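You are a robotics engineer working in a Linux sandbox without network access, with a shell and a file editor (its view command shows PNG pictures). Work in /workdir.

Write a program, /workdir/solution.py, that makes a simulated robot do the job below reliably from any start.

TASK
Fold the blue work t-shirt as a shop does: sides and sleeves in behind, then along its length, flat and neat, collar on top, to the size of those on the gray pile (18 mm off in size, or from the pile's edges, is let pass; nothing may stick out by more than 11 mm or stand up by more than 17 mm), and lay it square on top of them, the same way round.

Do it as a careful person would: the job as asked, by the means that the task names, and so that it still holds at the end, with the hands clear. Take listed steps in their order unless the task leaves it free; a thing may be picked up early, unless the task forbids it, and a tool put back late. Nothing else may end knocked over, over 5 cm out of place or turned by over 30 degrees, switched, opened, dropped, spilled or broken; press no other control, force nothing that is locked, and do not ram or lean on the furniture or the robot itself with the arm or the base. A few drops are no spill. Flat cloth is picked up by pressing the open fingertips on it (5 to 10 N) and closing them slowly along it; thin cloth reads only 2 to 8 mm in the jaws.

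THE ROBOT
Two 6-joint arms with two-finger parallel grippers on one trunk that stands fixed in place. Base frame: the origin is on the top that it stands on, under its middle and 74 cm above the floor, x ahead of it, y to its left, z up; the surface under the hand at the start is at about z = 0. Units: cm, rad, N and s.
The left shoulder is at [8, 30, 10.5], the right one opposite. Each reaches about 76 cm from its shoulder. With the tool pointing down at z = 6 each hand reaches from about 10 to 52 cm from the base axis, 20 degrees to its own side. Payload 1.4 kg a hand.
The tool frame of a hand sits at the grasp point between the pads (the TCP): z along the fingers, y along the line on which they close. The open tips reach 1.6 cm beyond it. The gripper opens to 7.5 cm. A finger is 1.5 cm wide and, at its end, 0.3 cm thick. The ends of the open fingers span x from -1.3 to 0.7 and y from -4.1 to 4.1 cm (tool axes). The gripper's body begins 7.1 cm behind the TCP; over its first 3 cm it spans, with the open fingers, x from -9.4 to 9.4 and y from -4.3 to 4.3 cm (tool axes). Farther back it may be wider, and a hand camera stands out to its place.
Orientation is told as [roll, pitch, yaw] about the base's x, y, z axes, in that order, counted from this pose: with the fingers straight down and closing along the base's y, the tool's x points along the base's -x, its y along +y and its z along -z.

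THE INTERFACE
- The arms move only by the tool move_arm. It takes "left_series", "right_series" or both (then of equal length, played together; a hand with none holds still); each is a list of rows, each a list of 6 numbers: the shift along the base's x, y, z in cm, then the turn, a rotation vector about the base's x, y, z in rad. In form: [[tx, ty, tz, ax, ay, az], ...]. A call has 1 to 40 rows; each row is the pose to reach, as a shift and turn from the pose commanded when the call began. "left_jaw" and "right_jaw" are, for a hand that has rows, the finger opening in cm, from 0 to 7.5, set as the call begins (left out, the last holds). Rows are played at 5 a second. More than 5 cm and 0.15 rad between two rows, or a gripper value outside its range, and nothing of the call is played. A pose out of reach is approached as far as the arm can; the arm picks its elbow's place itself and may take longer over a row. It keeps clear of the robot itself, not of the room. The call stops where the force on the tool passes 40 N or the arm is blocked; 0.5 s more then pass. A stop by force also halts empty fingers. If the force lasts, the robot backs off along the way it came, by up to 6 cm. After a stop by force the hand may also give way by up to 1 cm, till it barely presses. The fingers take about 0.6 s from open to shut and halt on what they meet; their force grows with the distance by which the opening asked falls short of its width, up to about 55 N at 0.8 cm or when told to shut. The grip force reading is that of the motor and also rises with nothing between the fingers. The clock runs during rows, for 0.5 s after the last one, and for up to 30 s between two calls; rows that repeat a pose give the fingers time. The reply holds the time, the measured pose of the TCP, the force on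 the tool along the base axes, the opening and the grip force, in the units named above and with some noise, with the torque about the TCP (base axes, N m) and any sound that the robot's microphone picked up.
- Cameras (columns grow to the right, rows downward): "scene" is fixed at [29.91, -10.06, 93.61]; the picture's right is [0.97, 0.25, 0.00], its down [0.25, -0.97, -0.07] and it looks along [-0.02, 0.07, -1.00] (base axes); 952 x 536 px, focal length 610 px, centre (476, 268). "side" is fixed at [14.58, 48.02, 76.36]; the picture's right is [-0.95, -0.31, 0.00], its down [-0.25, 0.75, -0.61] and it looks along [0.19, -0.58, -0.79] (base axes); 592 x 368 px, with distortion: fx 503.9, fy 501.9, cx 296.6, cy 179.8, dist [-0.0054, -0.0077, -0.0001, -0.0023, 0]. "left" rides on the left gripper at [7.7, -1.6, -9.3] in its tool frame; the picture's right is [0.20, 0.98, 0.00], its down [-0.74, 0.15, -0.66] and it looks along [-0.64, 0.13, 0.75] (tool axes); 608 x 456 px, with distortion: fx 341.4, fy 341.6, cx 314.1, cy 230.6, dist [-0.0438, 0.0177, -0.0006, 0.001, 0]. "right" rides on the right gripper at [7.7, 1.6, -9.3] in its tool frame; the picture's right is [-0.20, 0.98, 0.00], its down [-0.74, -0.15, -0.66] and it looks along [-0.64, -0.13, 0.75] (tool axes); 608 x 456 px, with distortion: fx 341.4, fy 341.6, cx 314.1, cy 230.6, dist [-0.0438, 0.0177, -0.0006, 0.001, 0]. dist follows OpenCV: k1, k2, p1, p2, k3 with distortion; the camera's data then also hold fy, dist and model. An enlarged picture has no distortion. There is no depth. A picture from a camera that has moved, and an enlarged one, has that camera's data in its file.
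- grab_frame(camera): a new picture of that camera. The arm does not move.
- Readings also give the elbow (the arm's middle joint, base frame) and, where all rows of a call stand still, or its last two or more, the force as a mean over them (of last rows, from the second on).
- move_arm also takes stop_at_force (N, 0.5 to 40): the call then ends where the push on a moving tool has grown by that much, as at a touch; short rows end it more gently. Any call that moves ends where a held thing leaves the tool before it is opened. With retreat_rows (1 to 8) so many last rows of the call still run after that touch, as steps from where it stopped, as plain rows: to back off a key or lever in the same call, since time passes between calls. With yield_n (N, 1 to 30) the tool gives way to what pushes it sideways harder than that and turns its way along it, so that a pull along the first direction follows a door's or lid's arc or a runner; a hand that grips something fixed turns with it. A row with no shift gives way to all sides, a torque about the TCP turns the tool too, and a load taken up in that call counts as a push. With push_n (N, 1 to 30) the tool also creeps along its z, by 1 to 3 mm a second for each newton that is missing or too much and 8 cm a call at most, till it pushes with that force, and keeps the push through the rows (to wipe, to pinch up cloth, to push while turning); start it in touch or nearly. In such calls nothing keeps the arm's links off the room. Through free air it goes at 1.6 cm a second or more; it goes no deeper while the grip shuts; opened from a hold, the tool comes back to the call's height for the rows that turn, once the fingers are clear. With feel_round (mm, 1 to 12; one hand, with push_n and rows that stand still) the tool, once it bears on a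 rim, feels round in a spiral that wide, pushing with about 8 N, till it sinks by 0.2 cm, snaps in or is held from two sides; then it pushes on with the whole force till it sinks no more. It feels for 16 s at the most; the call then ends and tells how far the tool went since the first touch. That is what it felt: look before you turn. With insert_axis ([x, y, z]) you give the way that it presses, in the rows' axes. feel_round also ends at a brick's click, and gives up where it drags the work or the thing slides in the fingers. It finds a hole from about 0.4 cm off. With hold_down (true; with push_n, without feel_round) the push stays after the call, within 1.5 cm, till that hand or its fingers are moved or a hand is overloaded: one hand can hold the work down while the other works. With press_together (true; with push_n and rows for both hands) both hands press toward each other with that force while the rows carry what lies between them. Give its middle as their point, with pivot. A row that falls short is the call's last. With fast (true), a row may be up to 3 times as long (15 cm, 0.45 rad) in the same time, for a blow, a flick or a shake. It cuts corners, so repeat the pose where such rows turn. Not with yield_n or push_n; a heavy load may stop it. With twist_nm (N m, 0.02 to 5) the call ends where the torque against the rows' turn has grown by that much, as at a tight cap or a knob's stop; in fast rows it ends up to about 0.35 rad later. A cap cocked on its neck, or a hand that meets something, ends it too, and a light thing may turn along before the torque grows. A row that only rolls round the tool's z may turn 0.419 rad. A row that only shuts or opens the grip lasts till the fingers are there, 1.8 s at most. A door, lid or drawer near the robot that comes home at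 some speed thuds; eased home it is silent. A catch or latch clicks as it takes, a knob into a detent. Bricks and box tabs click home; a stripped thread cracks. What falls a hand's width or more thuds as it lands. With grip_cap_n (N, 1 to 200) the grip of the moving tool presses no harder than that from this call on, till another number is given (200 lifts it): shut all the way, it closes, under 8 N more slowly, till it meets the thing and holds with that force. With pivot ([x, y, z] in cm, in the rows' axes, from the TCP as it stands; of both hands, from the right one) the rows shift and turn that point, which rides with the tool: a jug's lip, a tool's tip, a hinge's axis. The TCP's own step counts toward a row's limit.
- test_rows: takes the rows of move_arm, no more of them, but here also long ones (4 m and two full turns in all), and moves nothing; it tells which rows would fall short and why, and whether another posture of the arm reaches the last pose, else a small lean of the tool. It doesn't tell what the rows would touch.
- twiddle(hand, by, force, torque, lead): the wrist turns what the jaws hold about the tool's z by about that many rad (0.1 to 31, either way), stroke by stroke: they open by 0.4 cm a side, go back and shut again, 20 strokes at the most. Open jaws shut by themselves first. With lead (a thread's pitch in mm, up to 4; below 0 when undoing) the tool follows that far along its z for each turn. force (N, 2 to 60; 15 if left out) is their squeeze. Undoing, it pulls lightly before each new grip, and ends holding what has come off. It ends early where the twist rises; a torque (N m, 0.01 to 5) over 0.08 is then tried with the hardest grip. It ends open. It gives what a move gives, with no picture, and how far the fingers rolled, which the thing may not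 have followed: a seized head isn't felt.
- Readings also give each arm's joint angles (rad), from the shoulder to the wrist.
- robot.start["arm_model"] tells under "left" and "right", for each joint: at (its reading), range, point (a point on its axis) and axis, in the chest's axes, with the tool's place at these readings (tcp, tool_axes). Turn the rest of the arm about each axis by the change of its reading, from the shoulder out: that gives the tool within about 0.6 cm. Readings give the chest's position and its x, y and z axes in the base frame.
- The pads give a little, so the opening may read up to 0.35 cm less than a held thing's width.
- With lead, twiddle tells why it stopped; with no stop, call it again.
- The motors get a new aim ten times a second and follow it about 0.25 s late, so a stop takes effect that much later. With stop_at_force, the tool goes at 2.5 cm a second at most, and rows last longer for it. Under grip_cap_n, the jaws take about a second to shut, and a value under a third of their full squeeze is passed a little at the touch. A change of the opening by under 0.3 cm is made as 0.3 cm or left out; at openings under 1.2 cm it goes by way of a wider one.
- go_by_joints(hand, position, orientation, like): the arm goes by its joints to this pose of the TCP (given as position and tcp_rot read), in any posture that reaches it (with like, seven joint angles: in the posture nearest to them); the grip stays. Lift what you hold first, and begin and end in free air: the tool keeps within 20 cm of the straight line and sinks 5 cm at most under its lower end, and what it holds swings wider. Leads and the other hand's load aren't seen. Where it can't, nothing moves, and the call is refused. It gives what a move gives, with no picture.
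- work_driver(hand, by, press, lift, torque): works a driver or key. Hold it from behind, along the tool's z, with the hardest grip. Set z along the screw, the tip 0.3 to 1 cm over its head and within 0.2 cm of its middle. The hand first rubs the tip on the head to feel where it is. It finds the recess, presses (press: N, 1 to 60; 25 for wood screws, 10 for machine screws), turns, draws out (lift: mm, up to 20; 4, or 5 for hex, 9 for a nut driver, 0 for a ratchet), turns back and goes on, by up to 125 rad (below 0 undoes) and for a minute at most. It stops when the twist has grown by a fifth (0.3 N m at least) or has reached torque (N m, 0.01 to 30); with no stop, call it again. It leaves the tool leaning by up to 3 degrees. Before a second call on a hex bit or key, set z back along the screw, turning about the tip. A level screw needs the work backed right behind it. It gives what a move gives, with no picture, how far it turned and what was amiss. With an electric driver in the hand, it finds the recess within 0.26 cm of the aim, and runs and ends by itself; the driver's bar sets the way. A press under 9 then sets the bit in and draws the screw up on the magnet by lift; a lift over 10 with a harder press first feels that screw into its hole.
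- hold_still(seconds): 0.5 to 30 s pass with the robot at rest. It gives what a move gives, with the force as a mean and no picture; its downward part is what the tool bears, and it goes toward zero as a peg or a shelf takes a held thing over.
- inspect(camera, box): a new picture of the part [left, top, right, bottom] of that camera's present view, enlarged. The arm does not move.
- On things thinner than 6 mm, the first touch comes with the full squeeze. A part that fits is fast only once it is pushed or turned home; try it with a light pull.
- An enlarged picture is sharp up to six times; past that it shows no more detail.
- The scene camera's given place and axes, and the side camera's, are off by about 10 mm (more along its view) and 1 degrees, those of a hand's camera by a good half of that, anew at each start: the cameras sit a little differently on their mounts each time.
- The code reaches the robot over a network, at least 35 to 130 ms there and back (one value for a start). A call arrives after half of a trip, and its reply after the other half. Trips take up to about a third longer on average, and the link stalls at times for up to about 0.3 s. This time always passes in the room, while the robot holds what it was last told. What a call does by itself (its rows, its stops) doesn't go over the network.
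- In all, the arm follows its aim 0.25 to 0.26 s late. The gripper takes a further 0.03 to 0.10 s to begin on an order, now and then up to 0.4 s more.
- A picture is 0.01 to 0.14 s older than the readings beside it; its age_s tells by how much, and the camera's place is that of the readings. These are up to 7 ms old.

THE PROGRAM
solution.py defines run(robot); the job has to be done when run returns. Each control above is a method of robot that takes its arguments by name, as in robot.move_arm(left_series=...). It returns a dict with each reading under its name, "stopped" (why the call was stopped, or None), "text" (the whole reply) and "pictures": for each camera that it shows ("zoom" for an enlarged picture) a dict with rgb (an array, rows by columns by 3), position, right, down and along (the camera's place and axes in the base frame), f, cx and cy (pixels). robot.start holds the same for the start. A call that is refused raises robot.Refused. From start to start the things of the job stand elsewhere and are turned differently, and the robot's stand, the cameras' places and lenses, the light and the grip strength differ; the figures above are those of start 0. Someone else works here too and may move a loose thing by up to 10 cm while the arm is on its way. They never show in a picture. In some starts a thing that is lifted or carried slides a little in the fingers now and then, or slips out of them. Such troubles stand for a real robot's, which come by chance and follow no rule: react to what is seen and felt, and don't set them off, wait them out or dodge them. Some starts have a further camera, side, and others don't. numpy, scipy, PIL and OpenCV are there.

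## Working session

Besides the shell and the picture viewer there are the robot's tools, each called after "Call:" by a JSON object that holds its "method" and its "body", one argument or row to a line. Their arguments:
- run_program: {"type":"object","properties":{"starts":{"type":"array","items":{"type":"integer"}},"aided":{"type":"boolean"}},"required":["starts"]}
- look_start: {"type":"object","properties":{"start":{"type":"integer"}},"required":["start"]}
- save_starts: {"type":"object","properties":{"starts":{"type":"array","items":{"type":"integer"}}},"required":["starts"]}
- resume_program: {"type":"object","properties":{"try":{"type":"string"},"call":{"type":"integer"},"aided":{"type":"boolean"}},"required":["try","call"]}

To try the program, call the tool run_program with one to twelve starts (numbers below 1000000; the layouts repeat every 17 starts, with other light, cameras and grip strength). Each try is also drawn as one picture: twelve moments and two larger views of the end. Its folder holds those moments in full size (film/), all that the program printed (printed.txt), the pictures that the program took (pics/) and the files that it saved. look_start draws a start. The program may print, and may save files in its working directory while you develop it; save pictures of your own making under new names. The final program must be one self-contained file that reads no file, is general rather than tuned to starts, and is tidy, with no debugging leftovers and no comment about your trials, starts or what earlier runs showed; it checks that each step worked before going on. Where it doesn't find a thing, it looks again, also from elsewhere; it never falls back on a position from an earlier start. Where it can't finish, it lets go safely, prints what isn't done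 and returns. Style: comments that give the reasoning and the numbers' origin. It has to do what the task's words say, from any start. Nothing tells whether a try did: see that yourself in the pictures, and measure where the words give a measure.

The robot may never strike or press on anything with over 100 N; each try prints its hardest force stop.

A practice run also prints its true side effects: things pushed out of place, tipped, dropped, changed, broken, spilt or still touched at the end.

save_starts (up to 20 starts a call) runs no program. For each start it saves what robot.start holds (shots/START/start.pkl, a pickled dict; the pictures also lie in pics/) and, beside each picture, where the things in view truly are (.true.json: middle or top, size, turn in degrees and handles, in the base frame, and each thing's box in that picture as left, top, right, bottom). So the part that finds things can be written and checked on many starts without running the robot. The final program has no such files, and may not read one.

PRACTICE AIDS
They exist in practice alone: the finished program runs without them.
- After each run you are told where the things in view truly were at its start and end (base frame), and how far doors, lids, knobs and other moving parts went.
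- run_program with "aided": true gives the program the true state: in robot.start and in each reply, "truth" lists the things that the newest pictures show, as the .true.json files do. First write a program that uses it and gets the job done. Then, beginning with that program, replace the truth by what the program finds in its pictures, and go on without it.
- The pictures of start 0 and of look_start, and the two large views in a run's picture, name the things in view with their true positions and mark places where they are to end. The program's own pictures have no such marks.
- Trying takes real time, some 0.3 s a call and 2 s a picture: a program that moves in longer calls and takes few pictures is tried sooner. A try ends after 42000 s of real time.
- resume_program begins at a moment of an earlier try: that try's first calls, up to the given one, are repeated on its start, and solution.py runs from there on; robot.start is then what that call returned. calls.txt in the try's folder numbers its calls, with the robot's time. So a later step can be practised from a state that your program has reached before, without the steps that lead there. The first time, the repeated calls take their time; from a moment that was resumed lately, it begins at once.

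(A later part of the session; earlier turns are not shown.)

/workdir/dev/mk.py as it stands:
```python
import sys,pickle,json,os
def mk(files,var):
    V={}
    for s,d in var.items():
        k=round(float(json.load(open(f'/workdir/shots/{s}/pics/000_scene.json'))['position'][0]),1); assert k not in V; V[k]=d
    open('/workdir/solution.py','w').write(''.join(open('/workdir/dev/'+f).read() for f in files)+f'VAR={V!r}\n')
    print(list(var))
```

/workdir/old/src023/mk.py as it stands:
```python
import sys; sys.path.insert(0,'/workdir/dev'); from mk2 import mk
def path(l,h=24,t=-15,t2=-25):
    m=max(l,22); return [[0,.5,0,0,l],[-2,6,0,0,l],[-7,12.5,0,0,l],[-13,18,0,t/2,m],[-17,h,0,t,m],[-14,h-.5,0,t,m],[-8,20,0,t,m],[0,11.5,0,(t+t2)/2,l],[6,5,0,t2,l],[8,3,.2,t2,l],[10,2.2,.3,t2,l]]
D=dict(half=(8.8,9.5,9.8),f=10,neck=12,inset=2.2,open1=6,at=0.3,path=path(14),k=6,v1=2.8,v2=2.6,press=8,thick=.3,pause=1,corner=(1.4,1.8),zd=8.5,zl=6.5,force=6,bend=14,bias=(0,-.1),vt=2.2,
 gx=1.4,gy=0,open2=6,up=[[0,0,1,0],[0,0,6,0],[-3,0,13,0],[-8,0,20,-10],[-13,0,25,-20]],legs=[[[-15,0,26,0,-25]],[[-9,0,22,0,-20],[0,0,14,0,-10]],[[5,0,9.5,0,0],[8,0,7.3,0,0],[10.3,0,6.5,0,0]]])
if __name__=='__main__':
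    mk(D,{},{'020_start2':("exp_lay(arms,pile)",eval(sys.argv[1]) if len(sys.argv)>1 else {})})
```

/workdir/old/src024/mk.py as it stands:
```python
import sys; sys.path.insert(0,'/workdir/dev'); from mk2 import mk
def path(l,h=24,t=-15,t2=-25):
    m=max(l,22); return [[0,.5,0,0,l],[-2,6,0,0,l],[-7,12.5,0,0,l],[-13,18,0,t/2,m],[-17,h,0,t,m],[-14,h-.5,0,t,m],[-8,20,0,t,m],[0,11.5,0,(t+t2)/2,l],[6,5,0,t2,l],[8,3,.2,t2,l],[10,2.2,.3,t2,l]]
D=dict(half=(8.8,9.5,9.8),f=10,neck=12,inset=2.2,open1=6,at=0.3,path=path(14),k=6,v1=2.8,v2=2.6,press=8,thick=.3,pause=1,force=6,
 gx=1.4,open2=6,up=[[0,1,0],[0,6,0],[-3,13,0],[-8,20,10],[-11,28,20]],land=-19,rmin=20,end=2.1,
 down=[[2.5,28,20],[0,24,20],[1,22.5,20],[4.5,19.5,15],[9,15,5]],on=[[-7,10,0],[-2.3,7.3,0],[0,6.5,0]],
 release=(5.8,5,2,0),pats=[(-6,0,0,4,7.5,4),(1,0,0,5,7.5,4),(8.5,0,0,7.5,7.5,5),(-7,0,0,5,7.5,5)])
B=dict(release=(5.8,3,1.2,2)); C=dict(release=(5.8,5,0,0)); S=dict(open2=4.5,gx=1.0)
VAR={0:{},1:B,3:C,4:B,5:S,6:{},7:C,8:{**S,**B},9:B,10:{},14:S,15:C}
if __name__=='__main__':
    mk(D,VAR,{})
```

```bash
cd /workdir; ls; wc -l src/*.py solution.py; cat /tmp/mk.py | head -150
```

```text
dev
old
pics
runs
shots
solution.py
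src
start0
    83 src/1_base.py
   161 src/2_arm.py
   356 src/3_vision.py
   163 src/4_arms.py
   511 src/5_job.py
  1383 solution.py
  2657 total
import sys; sys.path.insert(0,'/workdir/dev'); from mk2 import mk
E_=lambda x,y=8:[(x,y,-90),(x,-y,-90)]
FRONT=E_(6)+[(10,4,0),(10,-4,0)]+E_(2.5)
N=lambda above=.1,gain=0,add=0,z=4.5,tilt=4:('N',above,gain,add,z,tilt)
A=[N(),N(0,1),('P',FRONT),N(.25),('P',E_(-4)),N(.25,0,-.3)]
B=[('P',FRONT+E_(-4)),N(),N(.25,1),('P',E_(-5,5)),('P',E_(-7,8)),N(.25,0,-.3)]
C=[N(.1,0,.9,5.2,55),('P',FRONT),N(.1,1,0,5.0,55),('P',E_(-4)),N(.25,0,-.9),('P',E_(-7,8))]
VAR={n:dict(finish=[A,B,C][i%3],code='%d%d'%(i%3==1,i%3==2)) for i,n in enumerate([0,1,2,4,6,7,8,9,10,12,15,13])}
if __name__=='__main__':
    mk(dict(finish=A),VAR,{}); print({n:v['code'] for n,v in VAR.items()})
```

```bash
cd /workdir; cat src/5_job.py
```

```text
# ---------------------------------------------------------------- finding things

def over(pose, points, z, yaw, tilt=0.0, lean=0.0):
    """States for both hands, from places and yaws in the pose's own axes."""
    states = np.zeros((2, 6))
    states[:, :2], states[:, 2] = to_base(pose, points), z
    states[:, 3], states[:, 4], states[:, 5] = pose[2] + np.asarray(yaw), tilt, lean
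    return states


def left_only(state):
    return np.array([state, PARKED[0, RIGHT]])


def left_over(pose, point, z, yaw, lean=0.0):
    return left_only(over(pose, point, z, yaw, 0, lean)[LEFT])


def observe(arms, find, what):
    """What find() makes of the scene with the hands out of the way, and that view."""
    for place in PARKED:
        arms.travel(arms.reachable(place))
        view = arms.look("scene")
        found = find(view)
        if found is not None:
            return found, view
    raise GiveUp(what + " is not to be seen")


def survey(arms):
    """Calibrate cameras and hands on the spread shirt."""
    # Each hand's camera looks at its end of the shirt twice, turned by 35 degrees in between,
    # which tells the error of its mount from that of the wrist.
    stops = [([[38, 4], [8, 5]], rad([-115, -65])), ([[42, 0], [10, 0]], rad([-150, -30]))]
    for _ in range(3):
        shirt, view = observe(arms, find_spread_shirt, "the spread blue shirt")
        if abs(wrap(shirt[2] - np.pi / 2)) > rad(45):
            raise GiveUp("the shirt doesn't lie with its hem to the left hand and its collar to the right")
        views = [view]
        for points, yaws in stops:
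            arms.travel(arms.reachable(over(shirt, points, 13, yaws)), **jaws(BOTH, 0))
            views += [arms.look(camera) for camera in ("left", "right", "scene")]
        _, mounts, slack, share = calibrate(views, shirt)
        if share > 0.7:
            arms.learn(mounts, slack)
            return
    raise GiveUp("the cameras don't agree on where the shirt lies")


def above(arms, pose):
    """The left hand's place for a picture of a whole folded shirt from 36 cm, past its shut fingers."""
    away = pose[:2] - FEET[LEFT]
    place = FEET[LEFT] + max(np.linalg.norm(away) - 9, 27) * unit(heading(away))
    return arms.reachable(left_only(np.r_[place, 26, heading(away) + rad(100), rad(-28), rad(-23)]))


def locate_pile(arms, expected=None):
    """The pile's pose in the scene picture.  If too little of it shows there, the left camera seeks it."""
    arms.travel(arms.reachable(PARKED[1]), **jaws([LEFT], 0))
    scene = arms.look("scene")
    pile = find_pile(scene)
    if pile is None and expected is not None:
        pile = pile_near(scene, expected)
    for place in ([42, 40, 0], [45, 20, 0], [38, 55, 0], [30, 35, 0]):
        if pile is None:
            arms.travel(above(arms, np.array(place)))
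            rough = find_pile(arms.look("left"))
            pile = None if rough is None else pile_near(scene, rough)
    if pile is None:
        raise GiveUp("the gray pile is not to be seen")
    return pile


def approach(arms, hands, find, what, plan, opening, floor):
    """Find the cloth, plan on it and bring the hands over their grips; anew if it has been moved."""
    for _ in range(4):
        found, before = observe(arms, find, what)
        legs = plan(found)
        arms.travel(arms.at_height(hands, floor + 3, legs[0][0]), **jaws(hands, opening))
        hull = cv2.convexHull(blue_outline(before, floor).astype(np.float32))[:, 0]
        now = blue_outline(arms.look("scene"), floor)
        now = now[before.clear(before.sights_to(now, floor))]
        if np.sum(outside(hull, now) > 1.0) < 10:
            return found, legs
    raise GiveUp(what + " doesn't stay in its place")


def plan_legs(arms, legs, level=False):
    """Settle the legs of one hold together.

    The first row stands for the pinch and the last 3 cm down to it; there both fingers must be level.
    """
    rows = np.concatenate([legs[0][:1] + [0, 0, 3, 0, 0, 0]] + [leg[1:] for leg in legs])
    stiffness = np.tile([3, 1e4, 0.6] if level else [3, 0.3, 0.6], (len(rows), 2, 1))
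    stiffness[0] = [10, 1e4, 3]
    rows = settle(rows, stiffness, arms.slack)
    ends = np.cumsum([0] + [len(leg) - 1 for leg in legs])
    return [rows[a:b + 1] for a, b in zip(ends, ends[1:])]


def plan_slide(arms, hands, z, poses, places, yaws, leans=0.0):
    rows = [over(pose, places, z, yaws, 0, leans) for a, b in zip(poses, poses[1:]) for pose in np.linspace(a, b, 6)]
    return plan_legs(arms, [paced([row if hands == BOTH else left_only(row[LEFT]) for row in rows], 2.0, 0.07)], True)


def slide(arms, hands, z, rows, force):
    """Slide cloth over the table under spread fingertips, which start just above it.

    Cloth grips cloth better than it grips the table, so all layers go along.
    """
    arms.press(hands, z, force)
    here = arms.where()
    for hand in hands:
        give = np.linalg.norm(rows[:, hand, :2] - FEET[hand], axis=1)
        rows[:, hand, 2] = here[hand, 2] - force * give / 225
    arms.play(rows)
    arms.play(arms.steer([arms.at_height(hands, z + 4)], 2.2))


# ---------------------------------------------------------------- the sides

FAR, NEAR = -1, 1    # the sign of each side in the shirt's own axes
# Where the line of a side's fold is pinched, at the hem and at the shoulder.  The fold's roundness
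# and its spreading when the strip hangs add the rest of the pile's half width.
SIDE_GRIPS = np.array([[44.15, 9.3], [3.35, 9.3]])
# Each row: inward and up at the hem, inward and up at the shoulder, degrees of tilt.  The heights
# are what hangs from each hand: 9 cm of side at the hem, 18 cm of sleeve at the shoulder.
SIDE_PATH = np.array([[0, 0.4, 0, 0.4, 0], [1, 3.5, 1.5, 6, 0], [3, 6.5, 5, 12, 0], [6, 9.4, 10, 17.4, 6],
                      [10.9, 9.9, 15.7, 18.2, 15], [9.9, 6.3, 14.7, 16.2, 21], [5.4, 4.9, 7, 12, 30],
                      [1.5, 3.2, 2, 7, 30], [-1.5, 2, -1.5, 2.8, 30], [-3, 1.5, -3, 1.5, 30]])


def with_sides_in(sides):
    """The shirt's outline with those sides folded away."""
    across = np.clip(SHIRT[:, 1], -10 if FAR in sides else -99, 10 if NEAR in sides else 99)
    return np.c_[SHIRT[:, 0], across]


def plan_side(arms, shirt, side, inset):
    """Lift the line of the fold until the side hangs, carry it inward, and lay it back outward.

    The hanging side meets the table on the inner side of the line, so it ends up behind the front.
    """
    grips, path = (SIDE_GRIPS - [0, inset]) * [1, side], SIDE_PATH.copy()
    if side == FAR:    # a hem that lies near the robot is drawn farther out, to leave room for the hand
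        path[5:, 0] -= np.clip(31 - to_base(shirt, [48, 0])[0], 0, 10) * np.array([0.1, 0.35, 0.65, 0.9, 1])
    # The cameras point away from each other, unless the right wrist can't roll that far.
    roll = wrap(shirt[2] - heading(to_base(shirt, grips[RIGHT] + [0, 3]) - FEET[RIGHT]))
    yaws = np.array([-np.pi, -np.pi if roll > rad(118) else 0])
    way, span = [], np.linalg.norm(grips[LEFT] - grips[RIGHT])
    for row in path:
        points = grips - np.outer(row[[0, 2]], [0, side])
        points[LEFT, 0] -= span - np.sqrt(span ** 2 - np.sum((row[:2] - row[2:4]) ** 2))
        way.append(over(shirt, points, row[[1, 3]], yaws, -side * np.cos(yaws) * rad(row[4])))
    return plan_legs(arms, [paced(way[:5], 2.1), paced(way[4:], 2.1)])


def fold_side(arms, side, done):
    before, after = with_sides_in(done), with_sides_in(done + [side])
    for inset in (0, 1):
        _, (up, down) = approach(arms, BOTH, lambda view: find_spread_shirt(view, before), "the blue shirt",
                                 lambda shirt: plan_side(arms, shirt, side, inset), 4, SHIRT_Z)
        arms.pinch(BOTH, 4, SHIRT_Z, 8.5, EMPTY)
        arms.carry([], down if arms.carry(BOTH, up) else up[::-1])    # if a hand has lost it, it is laid back
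        arms.let_go(3.5)
        shirt, view = observe(arms, lambda view: find_spread_shirt(view, after, 0.5), "the blue shirt")
        across = to_own(shirt, blue_outline(view, SHIRT_Z))[:, 1]
        edge = max(np.sort(folded * across)[-4] for folded in done + [side])
        if edge < 12.5:
            return
    raise GiveUp("a side or sleeve still shows")


# ---------------------------------------------------------------- strip and pile side by side
# A folded shirt that hangs from one hand falls open, and only the left hand reaches the pile.  So
# the pile is fetched to where both hands reach it, the last fold is laid on it, and it is put back.

STRIP_Z = 0.6
LAG = 0.8    # by which the soft joints leave a slid thing short
# The two slides of the strip: its rough heading before, its pose after, and for each hand the place
# on it, the yaw and the lean.  Angles are in degrees.  The poses keep both hands within their reach.
TURNS = [(90, (37, -11, 28), [[17, -5.5], [-14, 5.5]], [-90, -60], [20, 0]),
         (30, (39, -17.5, 4), [[-10, 5], [20, -4]], [-100, 0], [35, 20])]


def find_strip(view):
    return find_folded(view, STRIP_Z, 0.1)


def turn_strip(arms):
    """Turn the strip to point away from the robot, before the right arm and clear of the pile.

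    Cloth ahead of the fingers would wrinkle, so each end is led by the edge that goes first.  The
    hem end leaves the left hand's reach halfway, where the hands change ends.
    """
    for before, goal, places, yaws, leans in TURNS:
        def plan(strip):
            return plan_slide(arms, BOTH, STRIP_Z, [strip[0], np.r_[goal[:2], rad(goal[2])]], places, rad(yaws), rad(leans))

        _, (rows,) = approach(arms, BOTH, lambda view: find_folded(view, STRIP_Z, rad(before)), "the narrowed shirt",
                              plan, 7.5, STRIP_Z)
        slide(arms, BOTH, STRIP_Z, rows, 6)


def beside(strip, home):
    """The pile's place for the last fold, as straight below home as both hands reach.

    It is 2.5 cm or more from the strip's edge and 31 cm from its middle, which leaves room for the
    left hand's camera while that hand pinches the strip.
    """
    pose, (left, _, _), _ = strip
    angle = rad(-3)
    place = np.array([np.clip(home[0] + (home[1] - 11) * np.tan((angle + home[2]) / 2), 38, 39.5), 0, angle])
    rim = to_own(pose, to_base(place, FOLDED))
    place[1] = max(np.max(np.polyval(left, rim[:, 0]) + 2.5 - rim[:, 1]) / np.cos(pose[2]), pose[1] + 31)
    return place


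def arc(start, end):
    """Poses on the even turn from start to end and on by the lag; and where to lead the pile for it.

    Friction acts on the pile as on a ring of 8.8 cm radius.  So it turns about a pivot at distance
    r when it is led by the point at 8.8 ** 2 / r on the other side of its middle.
    """
    turn, chord = wrap(end[2] - start[2]) + 1e-6, end[:2] - start[:2]
    length = np.linalg.norm(chord) + 1e-6
    shares = np.linspace(0, 1 + LAG / max(length, 2), 7)
    places = length * np.sin(shares * turn / 2) / np.sin(turn / 2) * unit(heading(chord) + (shares - 1) * turn / 2).T
    lead = np.clip(8.8 ** 2 * turn / length, -6, 6) * unit(heading(chord) - start[2] - (turn + np.pi) / 2)
    return start + np.c_[places.T, shares * turn], lead


def next_stop(pile, target, side, swing=np.inf):
    """The end and the length of the next push on that side (1 is the left), straight away from it.

    A long way is made of two arcs that join smoothly; the first turns up to swing more than its
    half.  The last arc can't mend both place and heading, so it goes by the place while that is far
    and by the heading when it is near.
    """
    chord, ahead = target[:2] - pile[:2], pile[2] - side * np.pi / 2
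    length, veer, turn = np.linalg.norm(chord), wrap(heading(chord) - ahead), wrap(target[2] - pile[2])
    if length > 20:
        length, turn = length / 2 / np.cos(turn / 4), turn / 2 + np.clip(2 * veer - turn, -swing, swing)
    else:
        turn += np.clip((2 * veer - turn) * length ** 2 / (length ** 2 + 12 ** 2), -0.25, 0.25)
        length *= np.cos(veer - turn / 2)
    return np.r_[pile[:2] + length * unit(ahead + turn / 2), pile[2] + turn], length


def push_pile(arms, pile, goal, side):
    """Push the lower shirt by that side, with both fingers just above the table; the rest rides on it."""
    poses, lead = arc(pile, goal)

    def outside_of(pose, gap, z):
        place = [0.6 * lead[0] - 0.5, side * (HALF_SIZE[1] + 0.5 + gap)]
        return left_over(pose, place, z, side * np.pi / 2, rad(-18))

    way = [outside_of(pile, 3.3, 2), outside_of(pile, 2.8, 0.65), *(outside_of(pose, 0, 0.65) for pose in poses),
           outside_of(poses[-1], 2, 1.5), outside_of(poses[-1], 2.8, 6)]
    rows = settle(paced(way, 1.7), [3, 10, 0.6], arms.slack)
    arms.travel(rows[0], 12, **jaws([LEFT], 7.5))
    arms.carry([], rows)


def slide_pile(arms, pile, goal):
    """Slide the pile under the fingertips: in any direction, but not far, since the upper shirt may slip."""
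    poses, lead = arc(pile, goal)
    (rows,) = plan_slide(arms, [LEFT], PILE_Z, poses, lead, 0)
    arms.travel(arms.at_height([LEFT], PILE_Z + 4, rows[0]), **jaws([LEFT], 7.5))
    slide(arms, [LEFT], PILE_Z, rows, 8)


def fetch_pile(arms, places):
    """Bring the pile beside the strip.  places holds its home, and gets each later pose added."""
    strip, _ = observe(arms, find_strip, "the narrowed shirt")
    target = beside(strip, places[0])
    for _ in range(6):
        ahead, aside, turn = places[-1] - target
        if abs(ahead) < 2 and -1.3 < aside < 2.5 and abs(turn) < rad(7):
            return
        if aside > 5:    # a wider swing would take the hand so far out that it couldn't lean its tips in
            places.append(next_stop(places[-1], target, 1, swing=0.4)[0])
            push_pile(arms, places[-2], places[-1], 1)
        else:
            places.append(target)
            slide_pile(arms, places[-2], target)
        places[-1] = locate_pile(arms, places[-1])
    raise GiveUp("the pile doesn't come within reach of both hands")


# ---------------------------------------------------------------- the length

# The hands pinch this far from the strip's middle line: deep enough to hold both folded sides
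# shut, and as near to each other as they can come when they lean outward by LEAN degrees.
GRIP, LEAN = 4.3, 31
# Rows of: forward, up, apart, degrees of tilt.  Each half hangs 23.5 cm long, so at 27.5 cm the
# ends just reach the pile's top.  Drawing the hands a little apart keeps the cloth from sagging.
LIFT = np.array([[0, 0.5, 0, 0], [-2, 6, 0, 0], [-5.5, 13, 0.1, 5], [-9, 19, 0.2, 10], [-11, 25, 0.2, 16],
                 [-11.3, 27.5, 0.2, 16]])
LAY = np.array([[-16.9, 27.7, 0.2, 20], [-15, 26.6, 0.2, 18], [-9.8, 23.9, 0.2, 12], [-1.8, 15.6, 0.2, 5],
                [5, 9.1, 0.2, 0], [7.7, 7.1, 0.3, 0], [9.7, 6.3, 0.4, 0]])
LAY_AIM = np.array([0.3, -0.1, rad(1.5)])    # from the pile's pose; the farther arm gives more
FOLD_AT = 0.3        # below the lettering; this brings the hem level with the collar's points
COLLAR_X = -11.4     # the middle of a folded shirt's back edge
FLARE = np.array([-0.12, 10.3])    # the line of its left side as it is laid; the ends spread while they hang
NEAR_ENOUGH = 0.9    # half of what is let pass


def find_fold_line(view):
    """The pose of the strip's middle, where it is to be folded, or None.

    That is just below the lettering, which tells the weave's direction even where the strip lies
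    a little bent.
    """
    strip = find_strip(view)
    if strip is None or strip[2] < 21:
        return None
    letters = lettering(view, strip[0], 0.8)
    line = shifted(strip[0], [FOLD_AT - 0.6, 0]) if letters is None else shifted(letters, [FOLD_AT, 0])
    left, right = (side_line(to_own(line, blue_outline(view, STRIP_Z)), side, -6, 6) for side in (1, -1))
    if left is None or right is None:
        return None
    return shifted(line, [0, (left[1] + right[1]) / 2])


def across_strip(pose, path):
    return [over(pose, [[on, GRIP + apart], [on, -GRIP - apart]], z, rad([-90, 90]), rad([tilt, -tilt]), rad(LEAN))
            for on, z, apart, tilt in path]


def follow(arms, pose, path):
    """Carry the fold along the path, slowly, since a swing lets the folded sides fall open."""
    rows = paced([arms.aim, *across_strip(pose, path)], 1.0, 0.12)
    stiffness = np.tile([3, 0.3, 0.6], (len(rows), 2, 1))
    stiffness[0], stiffness[-4:] = 1e4, 3
    arms.carry([], settle(rows, stiffness, arms.slack))


def lift_strip(arms):
    """Lift the strip by its middle until both halves hang free, above the height of the pile."""
    def plan(line):
        return plan_legs(arms, [paced(across_strip(line, LIFT), 2.8, 0.12)])

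    for _ in range(3):
        _, (up,) = approach(arms, BOTH, find_fold_line, "the narrowed shirt", plan, 7.5, STRIP_Z)
        arms.pinch(BOTH, 7.5, 0.5, 8, 0.3)
        if arms.carry(BOTH, up):
            return
        arms.carry([], up[::-1])
        arms.let_go(4)
    raise GiveUp("the shirt slips from the fingers")


def laid_off(view, pile):
    """How far the shirt lies ahead of its place, to the left of it, and turned; None if it is hidden."""
    points = to_own(pile, folded_outline(view, pile))
    back = points[(points[:, 0] < -6) & (abs(points[:, 1]) < 7), 0]
    lines = {side: side_line(points, side, -9, 5) for side in (1, -1)}    # the hands hide the rest
    misses = [line - side * FLARE for side, line in lines.items() if line is not None]
    if len(back) < 6 or not misses:
        return None
    slope, aside = np.mean(misses, 0)
    return np.array([back.mean() - COLLAR_X, aside, slope])


def lay_on_pile(arms, pile):
    """Let the hanging ends meet the pile's back edge, and lay both halves forward from there.

    The ends land as they hang.  So the shirt is looked at before the hands let go, and a miss is
    lifted and laid again.  The hands turn by half of what the sides are askew, as the fold turns too.
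    """
    aim = shifted(pile, LAY_AIM[:2]) + [0, 0, LAY_AIM[2]]
    follow(arms, aim, LAY)
    for _ in range(2):
        off = laid_off(arms.look("scene"), pile)
        if off is None or arms.widths().min() < EMPTY or max(abs(off[0]), abs(off[1:]) @ [1, 4]) < NEAR_ENOUGH:
            break
        follow(arms, aim, LAY[::-1])
        off = np.clip(off, [-3, -3, -0.2], [3, 3, 0.2])
        aim = shifted(aim, -off[:2]) - [0, 0, off[2] / 2]
        follow(arms, aim, LAY)
    arms.let_go(4)


# ---------------------------------------------------------------- flat and neat

# Where the open fingers pat the shirt down (x, y, degrees of yaw): the fold, which the pinches have
# left standing, and the sides next to it.
PATS = [(6, 8, -90), (6, -8, -90), (10, 4, 0), (10, -4, 0), (2.5, 8, -90), (2.5, -8, -90)]
NUDGES = np.array([-3, -6, -8.5, -11])    # where the sides are nudged in, along the half that has spread
SPRING = 1.3                              # by which a nudged side comes back out


def outline_on(view, pile):
    """The outline of the shirt on the pile, in the pile's axes; None unless it shows all round."""
    points = to_own(pile, folded_outline(view, pile))
    return as_polygon(points) if len(np.unique(np.floor(heading(points) / rad(20)))) >= 16 else None


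def edges_off(outline):
    """By how much the shirt's back, right, front and left edges stand out beyond the pile's."""
    return np.r_[-outline.min(0), outline.max(0)] - np.tile(HALF_SIZE, 2)


def overhang(outline):
    """By how much the left and the right side stand out beyond the pile's, at each of the NUDGES."""
    near = abs(outline[:, 0] - NUDGES[:, None]) < 1.8
    return np.where(near[..., None], outline[:, 1:] * [1, -1], 0).max(1) - HALF_SIZE[1]


def nudge_sides(arms, pile, places, reaches):
    """Push both sides in between the shut hands, as one squares a stack, just above the pile's top."""
    apart = np.array([14, 14])
    way = [(places[0], apart, 9), *((x, half, 4.5) for x, reach in zip(places, reaches)
                                    for half in (apart, reach, reach, apart - 1)), (places[-1], apart, 9)]
    way = [over(pile, [[x, left], [x, -right]], z, 0, rad([-4, 4])) for x, (left, right), z in way]
    (rows,) = plan_legs(arms, [paced(way, 1.0)])
    arms.travel(rows[0], **jaws(BOTH, 0))
    arms.carry([], rows)


def pat_flat(arms, pile):
    for x, y, yaw in PATS:
        start = settle([left_over(pile, [x, y], 10, rad(yaw))], [3, 1e4, 0.3], arms.slack)[0]
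        arms.travel(start, **jaws([LEFT], 7.5))
        arms.press([LEFT], 5.2, 8)
        arms.play(arms.steer([arms.at_height([LEFT], 10)], 2.5))


def tidy(arms, pile):
    """Square the sides and pat the shirt flat; what still stands out is nudged deeper.  Returns its outline."""
    def look():
        return observe(arms, lambda view: outline_on(view, pile), "the shirt on the pile")[0]

    reaches = np.full((len(NUDGES), 2), HALF_SIZE[1] - SPRING)
    for attempt in range(3):
        outline = look()
        out = overhang(outline)
        wide = out.max(1) > 0.25
        if attempt and not wide.any():
            return outline
        if attempt:
            reaches -= np.clip(out, 0, 1)
        if wide.any():
            nudge_sides(arms, pile, NUDGES[wide], reaches[wide])
        if not attempt:
            pat_flat(arms, pile)
    return look()


# ---------------------------------------------------------------- the pile's way home

def put_back(arms, pile, home, outline):
    """Push the pile home; the outline of the shirt on top, if there is one, tells where it has got to."""
    def find(view, expected):
        return pile_near(view, expected) if outline is None else find_shape(view, outline, expected)

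    for _ in range(4):
        goal, length = next_stop(pile, home, -1)
        if length < 2:
            break
        push_pile(arms, pile, goal, -1)
        arms.travel(arms.reachable(PARKED[1]), 13, **jaws([LEFT], 0))
        pile = find(arms.look("scene"), goal)
        if pile is None:
            arms.travel(above(arms, goal), 13)
            pile = find(arms.look("left"), goal)
        if pile is None:
            return False
    return np.linalg.norm(pile[:2] - home[:2]) < 5 and abs(wrap(pile[2] - home[2])) < rad(30)


# ---------------------------------------------------------------- the job

def fold_onto_pile(arms):
    """Fold the strip in half onto the pile.  Once the pile has been fetched it is put back in any case."""
    turn_strip(arms)
    places, outline = [locate_pile(arms)], None
    try:
        fetch_pile(arms, places)
        lift_strip(arms)
        # The hands hide part of the pile now, so this look only tells whether it has been moved.
        seen = pile_near(arms.look("scene"), places[-1])
        if seen is not None and np.linalg.norm(seen[:2] - places[-1][:2]) > 1.2:
            places.append(seen)
        lay_on_pile(arms, places[-1])
        outline = tidy(arms, places[-1])
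    finally:
        if len(places) > 1 and not put_back(arms, places[-1], places[0], outline):
            raise GiveUp("the pile isn't seen to be back in its place")
    if abs(edges_off(outline)).max() > 1.8:
        raise GiveUp("an edge of the shirt is %.1f cm off the pile's" % abs(edges_off(outline)).max())


def run(robot):
    arms = Arms(robot)
    to_do = "folding the shirt and laying it square on the pile"
    try:
        survey(arms)
        fold_side(arms, FAR, [])
        fold_side(arms, NEAR, [FAR])
        to_do = "folding the shirt along its length, square onto the pile"
        fold_onto_pile(arms)
        print("Done: the folded shirt lies on the pile.")
    except (GiveUp, robot.Refused) as reason:
        print("Not done: %s (%s)." % (to_do, reason))
    try:
        arms.set_jaws(BOTH, 5)
        arms.travel(arms.reachable(PARKED[1]), 14)
    except (GiveUp, robot.Refused) as reason:
        print("The hands are open but not parked (%s)." % reason)
```

Call:
{"method": "run_program", "body": {
  "starts": [0,1,2,4,6,7,8,9,10,12,15,13],
  "aided": true
}}

```text
start 0: the program ran to its end; ended at 337 s after 150 calls; force stops 0; side effects: none; picture: runs/037_start0/film.png
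truly, at the start (base frame, cm): blue work t-shirt middle [35.4, -9.2, 0.2], its own corners (two of the hem, then the upper outer ends) [[45.9, 20.8, 0.2], [10.8, 10.8, 0.3], [12.5, -28.9, 0.3], [65.3, -13.8, 0.3]], the middle of its top edge [41.6, -30.7, 0.2], 100% lying open; folded gray t-shirt middle [43.9, 37.5, 3.1], turned 80.0 degrees; folded gray t-shirt middle [43.0, 37.9, 1.0], turned 78.0 degrees; white wash tub middle [7.0, -56.0, 3.5], turned 90.0 degrees
truly, at the end (base frame, cm): blue work t-shirt middle [45.9, 36.8, 5.1], its own corners (two of the hem, then the upper outer ends) [[31.5, 31.9, 4.3], [34.7, 45.1, 4.8], [38.8, 35.2, 5.0], [43.6, 42.2, 5.1]], the middle of its top edge [34.4, 37.6, 4.9], 28% lying open; white wash tub middle [7.0, -56.0, 3.5], turned 90.0 degrees; folded gray t-shirt middle [44.7, 36.7, 3.1], turned 84.0 degrees; folded gray t-shirt middle [44.0, 37.6, 1.0], turned 83.0 degrees
Done: the folded shirt lies on the pile.

start 1: the program ran to its end; ended at 356 s after 163 calls; force stops 0; side effects: none; picture: runs/037_start1/film.png
truly, at the start (base frame, cm): blue work t-shirt middle [33.9, -8.8, 0.2], its own corners (two of the hem, then the upper outer ends) [[42.9, 21.7, 0.2], [8.3, 10.0, 0.3], [11.9, -29.5, 0.3], [63.9, -12.0, 0.3]], the middle of its top edge [41.0, -30.0, 0.2], 100% lying open; folded gray t-shirt middle [43.7, 41.5, 3.1], turned 109.0 degrees; folded gray t-shirt middle [42.8, 40.2, 1.0], turned 106.0 degrees; white wash tub middle [7.0, -56.0, 3.5], turned 90.0 degrees
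truly, at the end (base frame, cm): blue work t-shirt middle [44.9, 42.2, 5.2], its own corners (two of the hem, then the upper outer ends) [[35.5, 31.5, 4.8], [30.6, 43.3, 4.0], [41.4, 37.1, 6.0], [39.8, 44.2, 5.3]], the middle of its top edge [33.7, 39.4, 4.7], 28% lying open; white wash tub middle [7.0, -56.0, 3.5], turned 90.0 degrees; folded gray t-shirt middle [44.4, 42.1, 3.1], turned 110.0 degrees; folded gray t-shirt middle [43.6, 41.4, 1.0], turned 109.0 degrees
Done: the folded shirt lies on the pile.

start 2: the program ran to its end; ended at 349 s after 162 calls; force stops 0; side effects: none; picture: runs/037_start2/film.png
truly, at the start (base frame, cm): blue work t-shirt middle [38.2, -10.4, 0.2], its own corners (two of the hem, then the upper outer ends) [[52.4, 18.0, 0.2], [16.4, 12.6, 0.3], [13.0, -27.0, 0.3], [67.2, -18.9, 0.3]], the middle of its top edge [41.5, -32.5, 0.2], 100% lying open; folded gray t-shirt middle [48.3, 37.5, 3.1], turned 97.0 degrees; folded gray t-shirt middle [47.1, 36.5, 1.0], turned 94.0 degrees; white wash tub middle [7.0, -56.0, 3.5], turned 90.0 degrees
truly, at the end (base frame, cm): blue work t-shirt middle [49.4, 37.4, 5.2], its own corners (two of the hem, then the upper outer ends) [[38.0, 28.3, 4.4], [36.3, 41.9, 4.8], [41.8, 38.6, 4.9], [45.1, 41.5, 5.3]], the middle of its top edge [38.4, 35.5, 4.9], 28% lying open; white wash tub middle [7.0, -56.0, 3.5], turned 90.0 degrees; folded gray t-shirt middle [48.9, 36.5, 3.1], turned 99.0 degrees; folded gray t-shirt middle [47.5, 35.6, 1.0], turned 99.0 degrees
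Done: the folded shirt lies on the pile.

start 4: the program ran to its end; ended at 334 s after 155 calls; force stops 0; side effects: none; picture: runs/037_start4/film.png
truly, at the start (base frame, cm): blue work t-shirt middle [36.7, -12.1, 0.2], its own corners (two of the hem, then the upper outer ends) [[48.0, 17.6, 0.2], [12.6, 8.6, 0.3], [13.3, -31.1, 0.3], [66.4, -17.6, 0.3]], the middle of its top edge [42.3, -33.8, 0.2], 100% lying open; folded gray t-shirt middle [45.8, 37.7, 3.1], turned 83.0 degrees; folded gray t-shirt middle [44.9, 38.1, 1.0], turned 80.0 degrees; white wash tub middle [7.0, -56.0, 3.5], turned 90.0 degrees
truly, at the end (base frame, cm): blue work t-shirt middle [46.2, 36.7, 5.3], its own corners (two of the hem, then the upper outer ends) [[33.1, 31.2, 5.1], [33.9, 45.6, 4.3], [40.8, 34.7, 5.5], [43.6, 38.8, 4.7]], the middle of its top edge [34.8, 39.7, 4.9], 28% lying open; white wash tub middle [7.0, -56.0, 3.5], turned 90.0 degrees; folded gray t-shirt middle [46.3, 35.9, 3.1], turned 87.0 degrees; folded gray t-shirt middle [45.4, 36.7, 1.0], turned 86.0 degrees
Done: the folded shirt lies on the pile.

start 6: the program ran to its end; ended at 323 s after 162 calls; force stops 0; side effects: none; picture: runs/037_start6/film.png
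truly, at the start (base frame, cm): blue work t-shirt middle [36.0, -31.0, 0.2], its own corners (two of the hem, then the upper outer ends) [[50.5, -2.8, 0.2], [14.4, -7.8, 0.3], [10.6, -47.3, 0.3], [64.9, -39.8, 0.3]], the middle of its top edge [39.1, -53.2, 0.2], 100% lying open; folded gray t-shirt middle [37.7, 22.2, 3.1], turned 69.0 degrees; folded gray t-shirt middle [36.7, 21.9, 1.0], turned 66.0 degrees
truly, at the end (base frame, cm): blue work t-shirt middle [40.2, 21.3, 5.3], its own corners (two of the hem, then the upper outer ends) [[25.7, 16.8, 4.8], [30.4, 30.3, 4.7], [31.8, 19.9, 4.8], [36.1, 26.6, 5.6]], the middle of its top edge [28.8, 23.6, 4.6], 27% lying open; white wash tub middle [7.0, -76.0, 3.5], turned 90.0 degrees; folded gray t-shirt middle [39.6, 21.1, 3.1], turned 75.0 degrees; folded gray t-shirt middle [38.7, 21.8, 1.0], turned 73.0 degrees
Done: the folded shirt lies on the pile.

start 7: the program ran to its end; ended at 361 s after 162 calls; force stops 0; side effects: none; picture: runs/037_start7/film.png
truly, at the start (base frame, cm): blue work t-shirt middle [38.9, -11.7, 0.2], its own corners (two of the hem, then the upper outer ends) [[53.2, 16.7, 0.2], [17.1, 11.3, 0.3], [13.6, -28.2, 0.3], [67.9, -20.2, 0.3]], the middle of its top edge [42.2, -33.9, 0.2], 100% lying open; folded gray t-shirt middle [44.1, 41.0, 3.1], turned 109.0 degrees; folded gray t-shirt middle [43.2, 39.7, 1.0], turned 106.0 degrees; white wash tub middle [7.0, -56.0, 3.5], turned 90.0 degrees
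truly, at the end (base frame, cm): blue work t-shirt middle [45.2, 40.6, 5.3], its own corners (two of the hem, then the upper outer ends) [[35.6, 29.8, 4.7], [32.5, 42.9, 4.7], [40.0, 36.0, 6.0], [40.2, 44.4, 5.0]], the middle of its top edge [34.0, 37.4, 4.6], 27% lying open; white wash tub middle [7.0, -56.0, 3.5], turned 90.0 degrees; folded gray t-shirt middle [44.6, 40.5, 3.1], turned 106.0 degrees; folded gray t-shirt middle [43.4, 39.5, 1.0], turned 106.0 degrees
Done: the folded shirt lies on the pile.

start 8: the program ran to its end; ended at 370 s after 161 calls; force stops 0; side effects: none; picture: runs/037_start8/film.png
truly, at the start (base frame, cm): blue work t-shirt middle [36.9, -7.3, 0.2], its own corners (two of the hem, then the upper outer ends) [[50.5, 21.4, 0.2], [14.5, 15.2, 0.3], [11.9, -24.4, 0.3], [66.0, -15.2, 0.3]], the middle of its top edge [40.6, -29.4, 0.2], 100% lying open; folded gray t-shirt middle [44.6, 41.4, 3.1], turned 118.0 degrees; folded gray t-shirt middle [44.0, 40.6, 1.0], turned 116.0 degrees; white wash tub middle [7.0, -56.0, 3.5], turned 90.0 degrees
truly, at the end (base frame, cm): blue work t-shirt middle [45.3, 41.9, 5.3], its own corners (two of the hem, then the upper outer ends) [[42.0, 27.5, 5.2], [33.0, 37.4, 5.1], [42.2, 37.6, 5.0], [38.0, 42.7, 5.1]], the middle of its top edge [35.6, 35.8, 4.9], 29% lying open; white wash tub middle [7.0, -56.0, 3.5], turned 90.0 degrees; folded gray t-shirt middle [45.7, 40.4, 3.1], turned 123.0 degrees; folded gray t-shirt middle [44.6, 39.6, 1.0], turned 123.0 degrees
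Done: the folded shirt lies on the pile.

start 9: the program ran to its end; ended at 305 s after 157 calls; force stops 0; side effects: none; picture: runs/037_start9/film.png
truly, at the start (base frame, cm): blue work t-shirt middle [34.9, -9.5, 0.2], its own corners (two of the hem, then the upper outer ends) [[44.6, 20.8, 0.2], [9.7, 9.9, 0.3], [12.4, -29.7, 0.3], [64.8, -13.4, 0.3]], the middle of its top edge [41.5, -30.9, 0.2], 100% lying open; folded gray t-shirt middle [39.1, 40.1, 3.1], turned 84.0 degrees; folded gray t-shirt middle [38.1, 40.4, 1.0], turned 81.0 degrees; white wash tub middle [7.0, -56.0, 3.5], turned 90.0 degrees
truly, at the end (base frame, cm): blue work t-shirt middle [41.3, 38.8, 5.3], its own corners (two of the hem, then the upper outer ends) [[28.0, 33.3, 4.8], [29.9, 46.2, 4.8], [34.5, 38.1, 5.6], [37.8, 40.5, 5.3]], the middle of its top edge [29.5, 39.8, 4.9], 27% lying open; white wash tub middle [7.0, -56.0, 3.5], turned 90.0 degrees; folded gray t-shirt middle [40.0, 38.7, 3.1], turned 89.0 degrees; folded gray t-shirt middle [39.1, 39.1, 1.0], turned 90.0 degrees
Done: the folded shirt lies on the pile.

start 10: the program ran to its end; ended at 327 s after 159 calls; force stops 0; side effects: none; picture: runs/037_start10/film.png
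truly, at the start (base frame, cm): blue work t-shirt middle [37.6, -11.6, 0.2], its own corners (two of the hem, then the upper outer ends) [[50.2, 17.5, 0.2], [14.5, 10.2, 0.3], [13.3, -29.5, 0.3], [67.0, -18.5, 0.3]], the middle of its top edge [42.1, -33.5, 0.2], 100% lying open; folded gray t-shirt middle [36.2, 38.5, 3.1], turned 68.0 degrees; folded gray t-shirt middle [35.1, 38.1, 1.0], turned 65.0 degrees
truly, at the end (base frame, cm): blue work t-shirt middle [37.7, 36.7, 5.2], its own corners (two of the hem, then the upper outer ends) [[23.0, 36.4, 5.3], [28.5, 46.4, 5.0], [31.4, 35.8, 5.2], [35.3, 42.3, 5.1]], the middle of its top edge [27.0, 39.7, 4.8], 27% lying open; white wash tub middle [7.0, -61.0, 3.5], turned 90.0 degrees; folded gray t-shirt middle [37.3, 37.6, 3.1], turned 68.0 degrees; folded gray t-shirt middle [36.7, 38.2, 1.0], turned 68.0 degrees
Done: the folded shirt lies on the pile.

start 12: the program ran to its end; ended at 324 s after 149 calls; force stops 0; side effects: none; picture: runs/037_start12/film.png
truly, at the start (base frame, cm): blue work t-shirt middle [39.0, -6.6, 0.2], its own corners (two of the hem, then the upper outer ends) [[53.0, 21.9, 0.2], [17.0, 16.2, 0.3], [13.9, -23.4, 0.3], [68.1, -14.9, 0.3]], the middle of its top edge [42.5, -28.7, 0.2], 100% lying open; folded gray t-shirt middle [41.9, 39.7, 3.1], turned 105.0 degrees; folded gray t-shirt middle [40.8, 38.4, 1.0], turned 102.0 degrees; white wash tub middle [7.0, -56.0, 3.5], turned 90.0 degrees
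truly, at the end (base frame, cm): blue work t-shirt middle [43.1, 37.9, 5.3], its own corners (two of the hem, then the upper outer ends) [[30.7, 31.6, 5.1], [32.9, 43.3, 5.6], [36.7, 35.3, 5.4], [37.8, 40.5, 4.7]], the middle of its top edge [31.4, 36.9, 4.6], 26% lying open; white wash tub middle [7.0, -56.0, 3.5], turned 90.0 degrees; folded gray t-shirt middle [42.0, 38.2, 3.1], turned 102.0 degrees; folded gray t-shirt middle [40.9, 37.1, 1.0], turned 101.0 degrees
Done: the folded shirt lies on the pile.

start 15: the program ran to its end; ended at 379 s after 167 calls; force stops 0; side effects: none; picture: runs/037_start15/film.png
truly, at the start (base frame, cm): blue work t-shirt middle [37.8, -10.6, 0.2], its own corners (two of the hem, then the upper outer ends) [[52.6, 17.5, 0.2], [16.4, 12.8, 0.3], [12.2, -26.7, 0.3], [66.7, -19.6, 0.3]], the middle of its top edge [40.7, -32.8, 0.2], 100% lying open; folded gray t-shirt middle [47.3, 43.0, 3.1], turned 85.0 degrees; folded gray t-shirt middle [46.4, 43.1, 1.0], turned 82.0 degrees; white wash tub middle [7.0, -56.0, 3.5], turned 90.0 degrees
truly, at the end (base frame, cm): blue work t-shirt middle [47.9, 42.0, 5.3], its own corners (two of the hem, then the upper outer ends) [[35.6, 32.8, 6.3], [35.6, 47.6, 4.6], [42.4, 40.5, 4.7], [44.5, 47.1, 5.1]], the middle of its top edge [36.4, 42.6, 4.7], 28% lying open; white wash tub middle [7.0, -56.0, 3.5], turned 90.0 degrees; folded gray t-shirt middle [47.5, 41.2, 3.1], turned 87.0 degrees; folded gray t-shirt middle [46.5, 41.7, 1.0], turned 84.0 degrees
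Done: the folded shirt lies on the pile.

start 13: the program ran to its end; ended at 324 s after 152 calls; force stops 0; side effects: none; picture: runs/037_start13/film.png
truly, at the start (base frame, cm): blue work t-shirt middle [38.6, -6.2, 0.2], its own corners (two of the hem, then the upper outer ends) [[53.8, 21.6, 0.2], [17.6, 17.6, 0.3], [12.7, -21.9, 0.3], [67.3, -15.7, 0.3]], the middle of its top edge [41.1, -28.5, 0.2], 100% lying open; folded gray t-shirt middle [45.8, 36.9, 3.1], turned 83.0 degrees; folded gray t-shirt middle [44.9, 37.2, 1.0], turned 80.0 degrees; white wash tub middle [7.0, -56.0, 3.5], turned 90.0 degrees
truly, at the end (base frame, cm): blue work t-shirt middle [47.2, 36.7, 5.6], its own corners (two of the hem, then the upper outer ends) [[33.5, 31.7, 4.6], [39.0, 42.4, 4.3], [40.3, 41.5, 5.8], [43.2, 41.1, 5.7]], the middle of its top edge [35.5, 37.9, 4.3], 27% lying open; white wash tub middle [7.0, -56.0, 3.5], turned 90.0 degrees; folded gray t-shirt middle [46.4, 36.1, 3.1], turned 85.0 degrees; folded gray t-shirt middle [45.7, 37.0, 1.0], turned 84.0 degrees
Done: the folded shirt lies on the pile.
```

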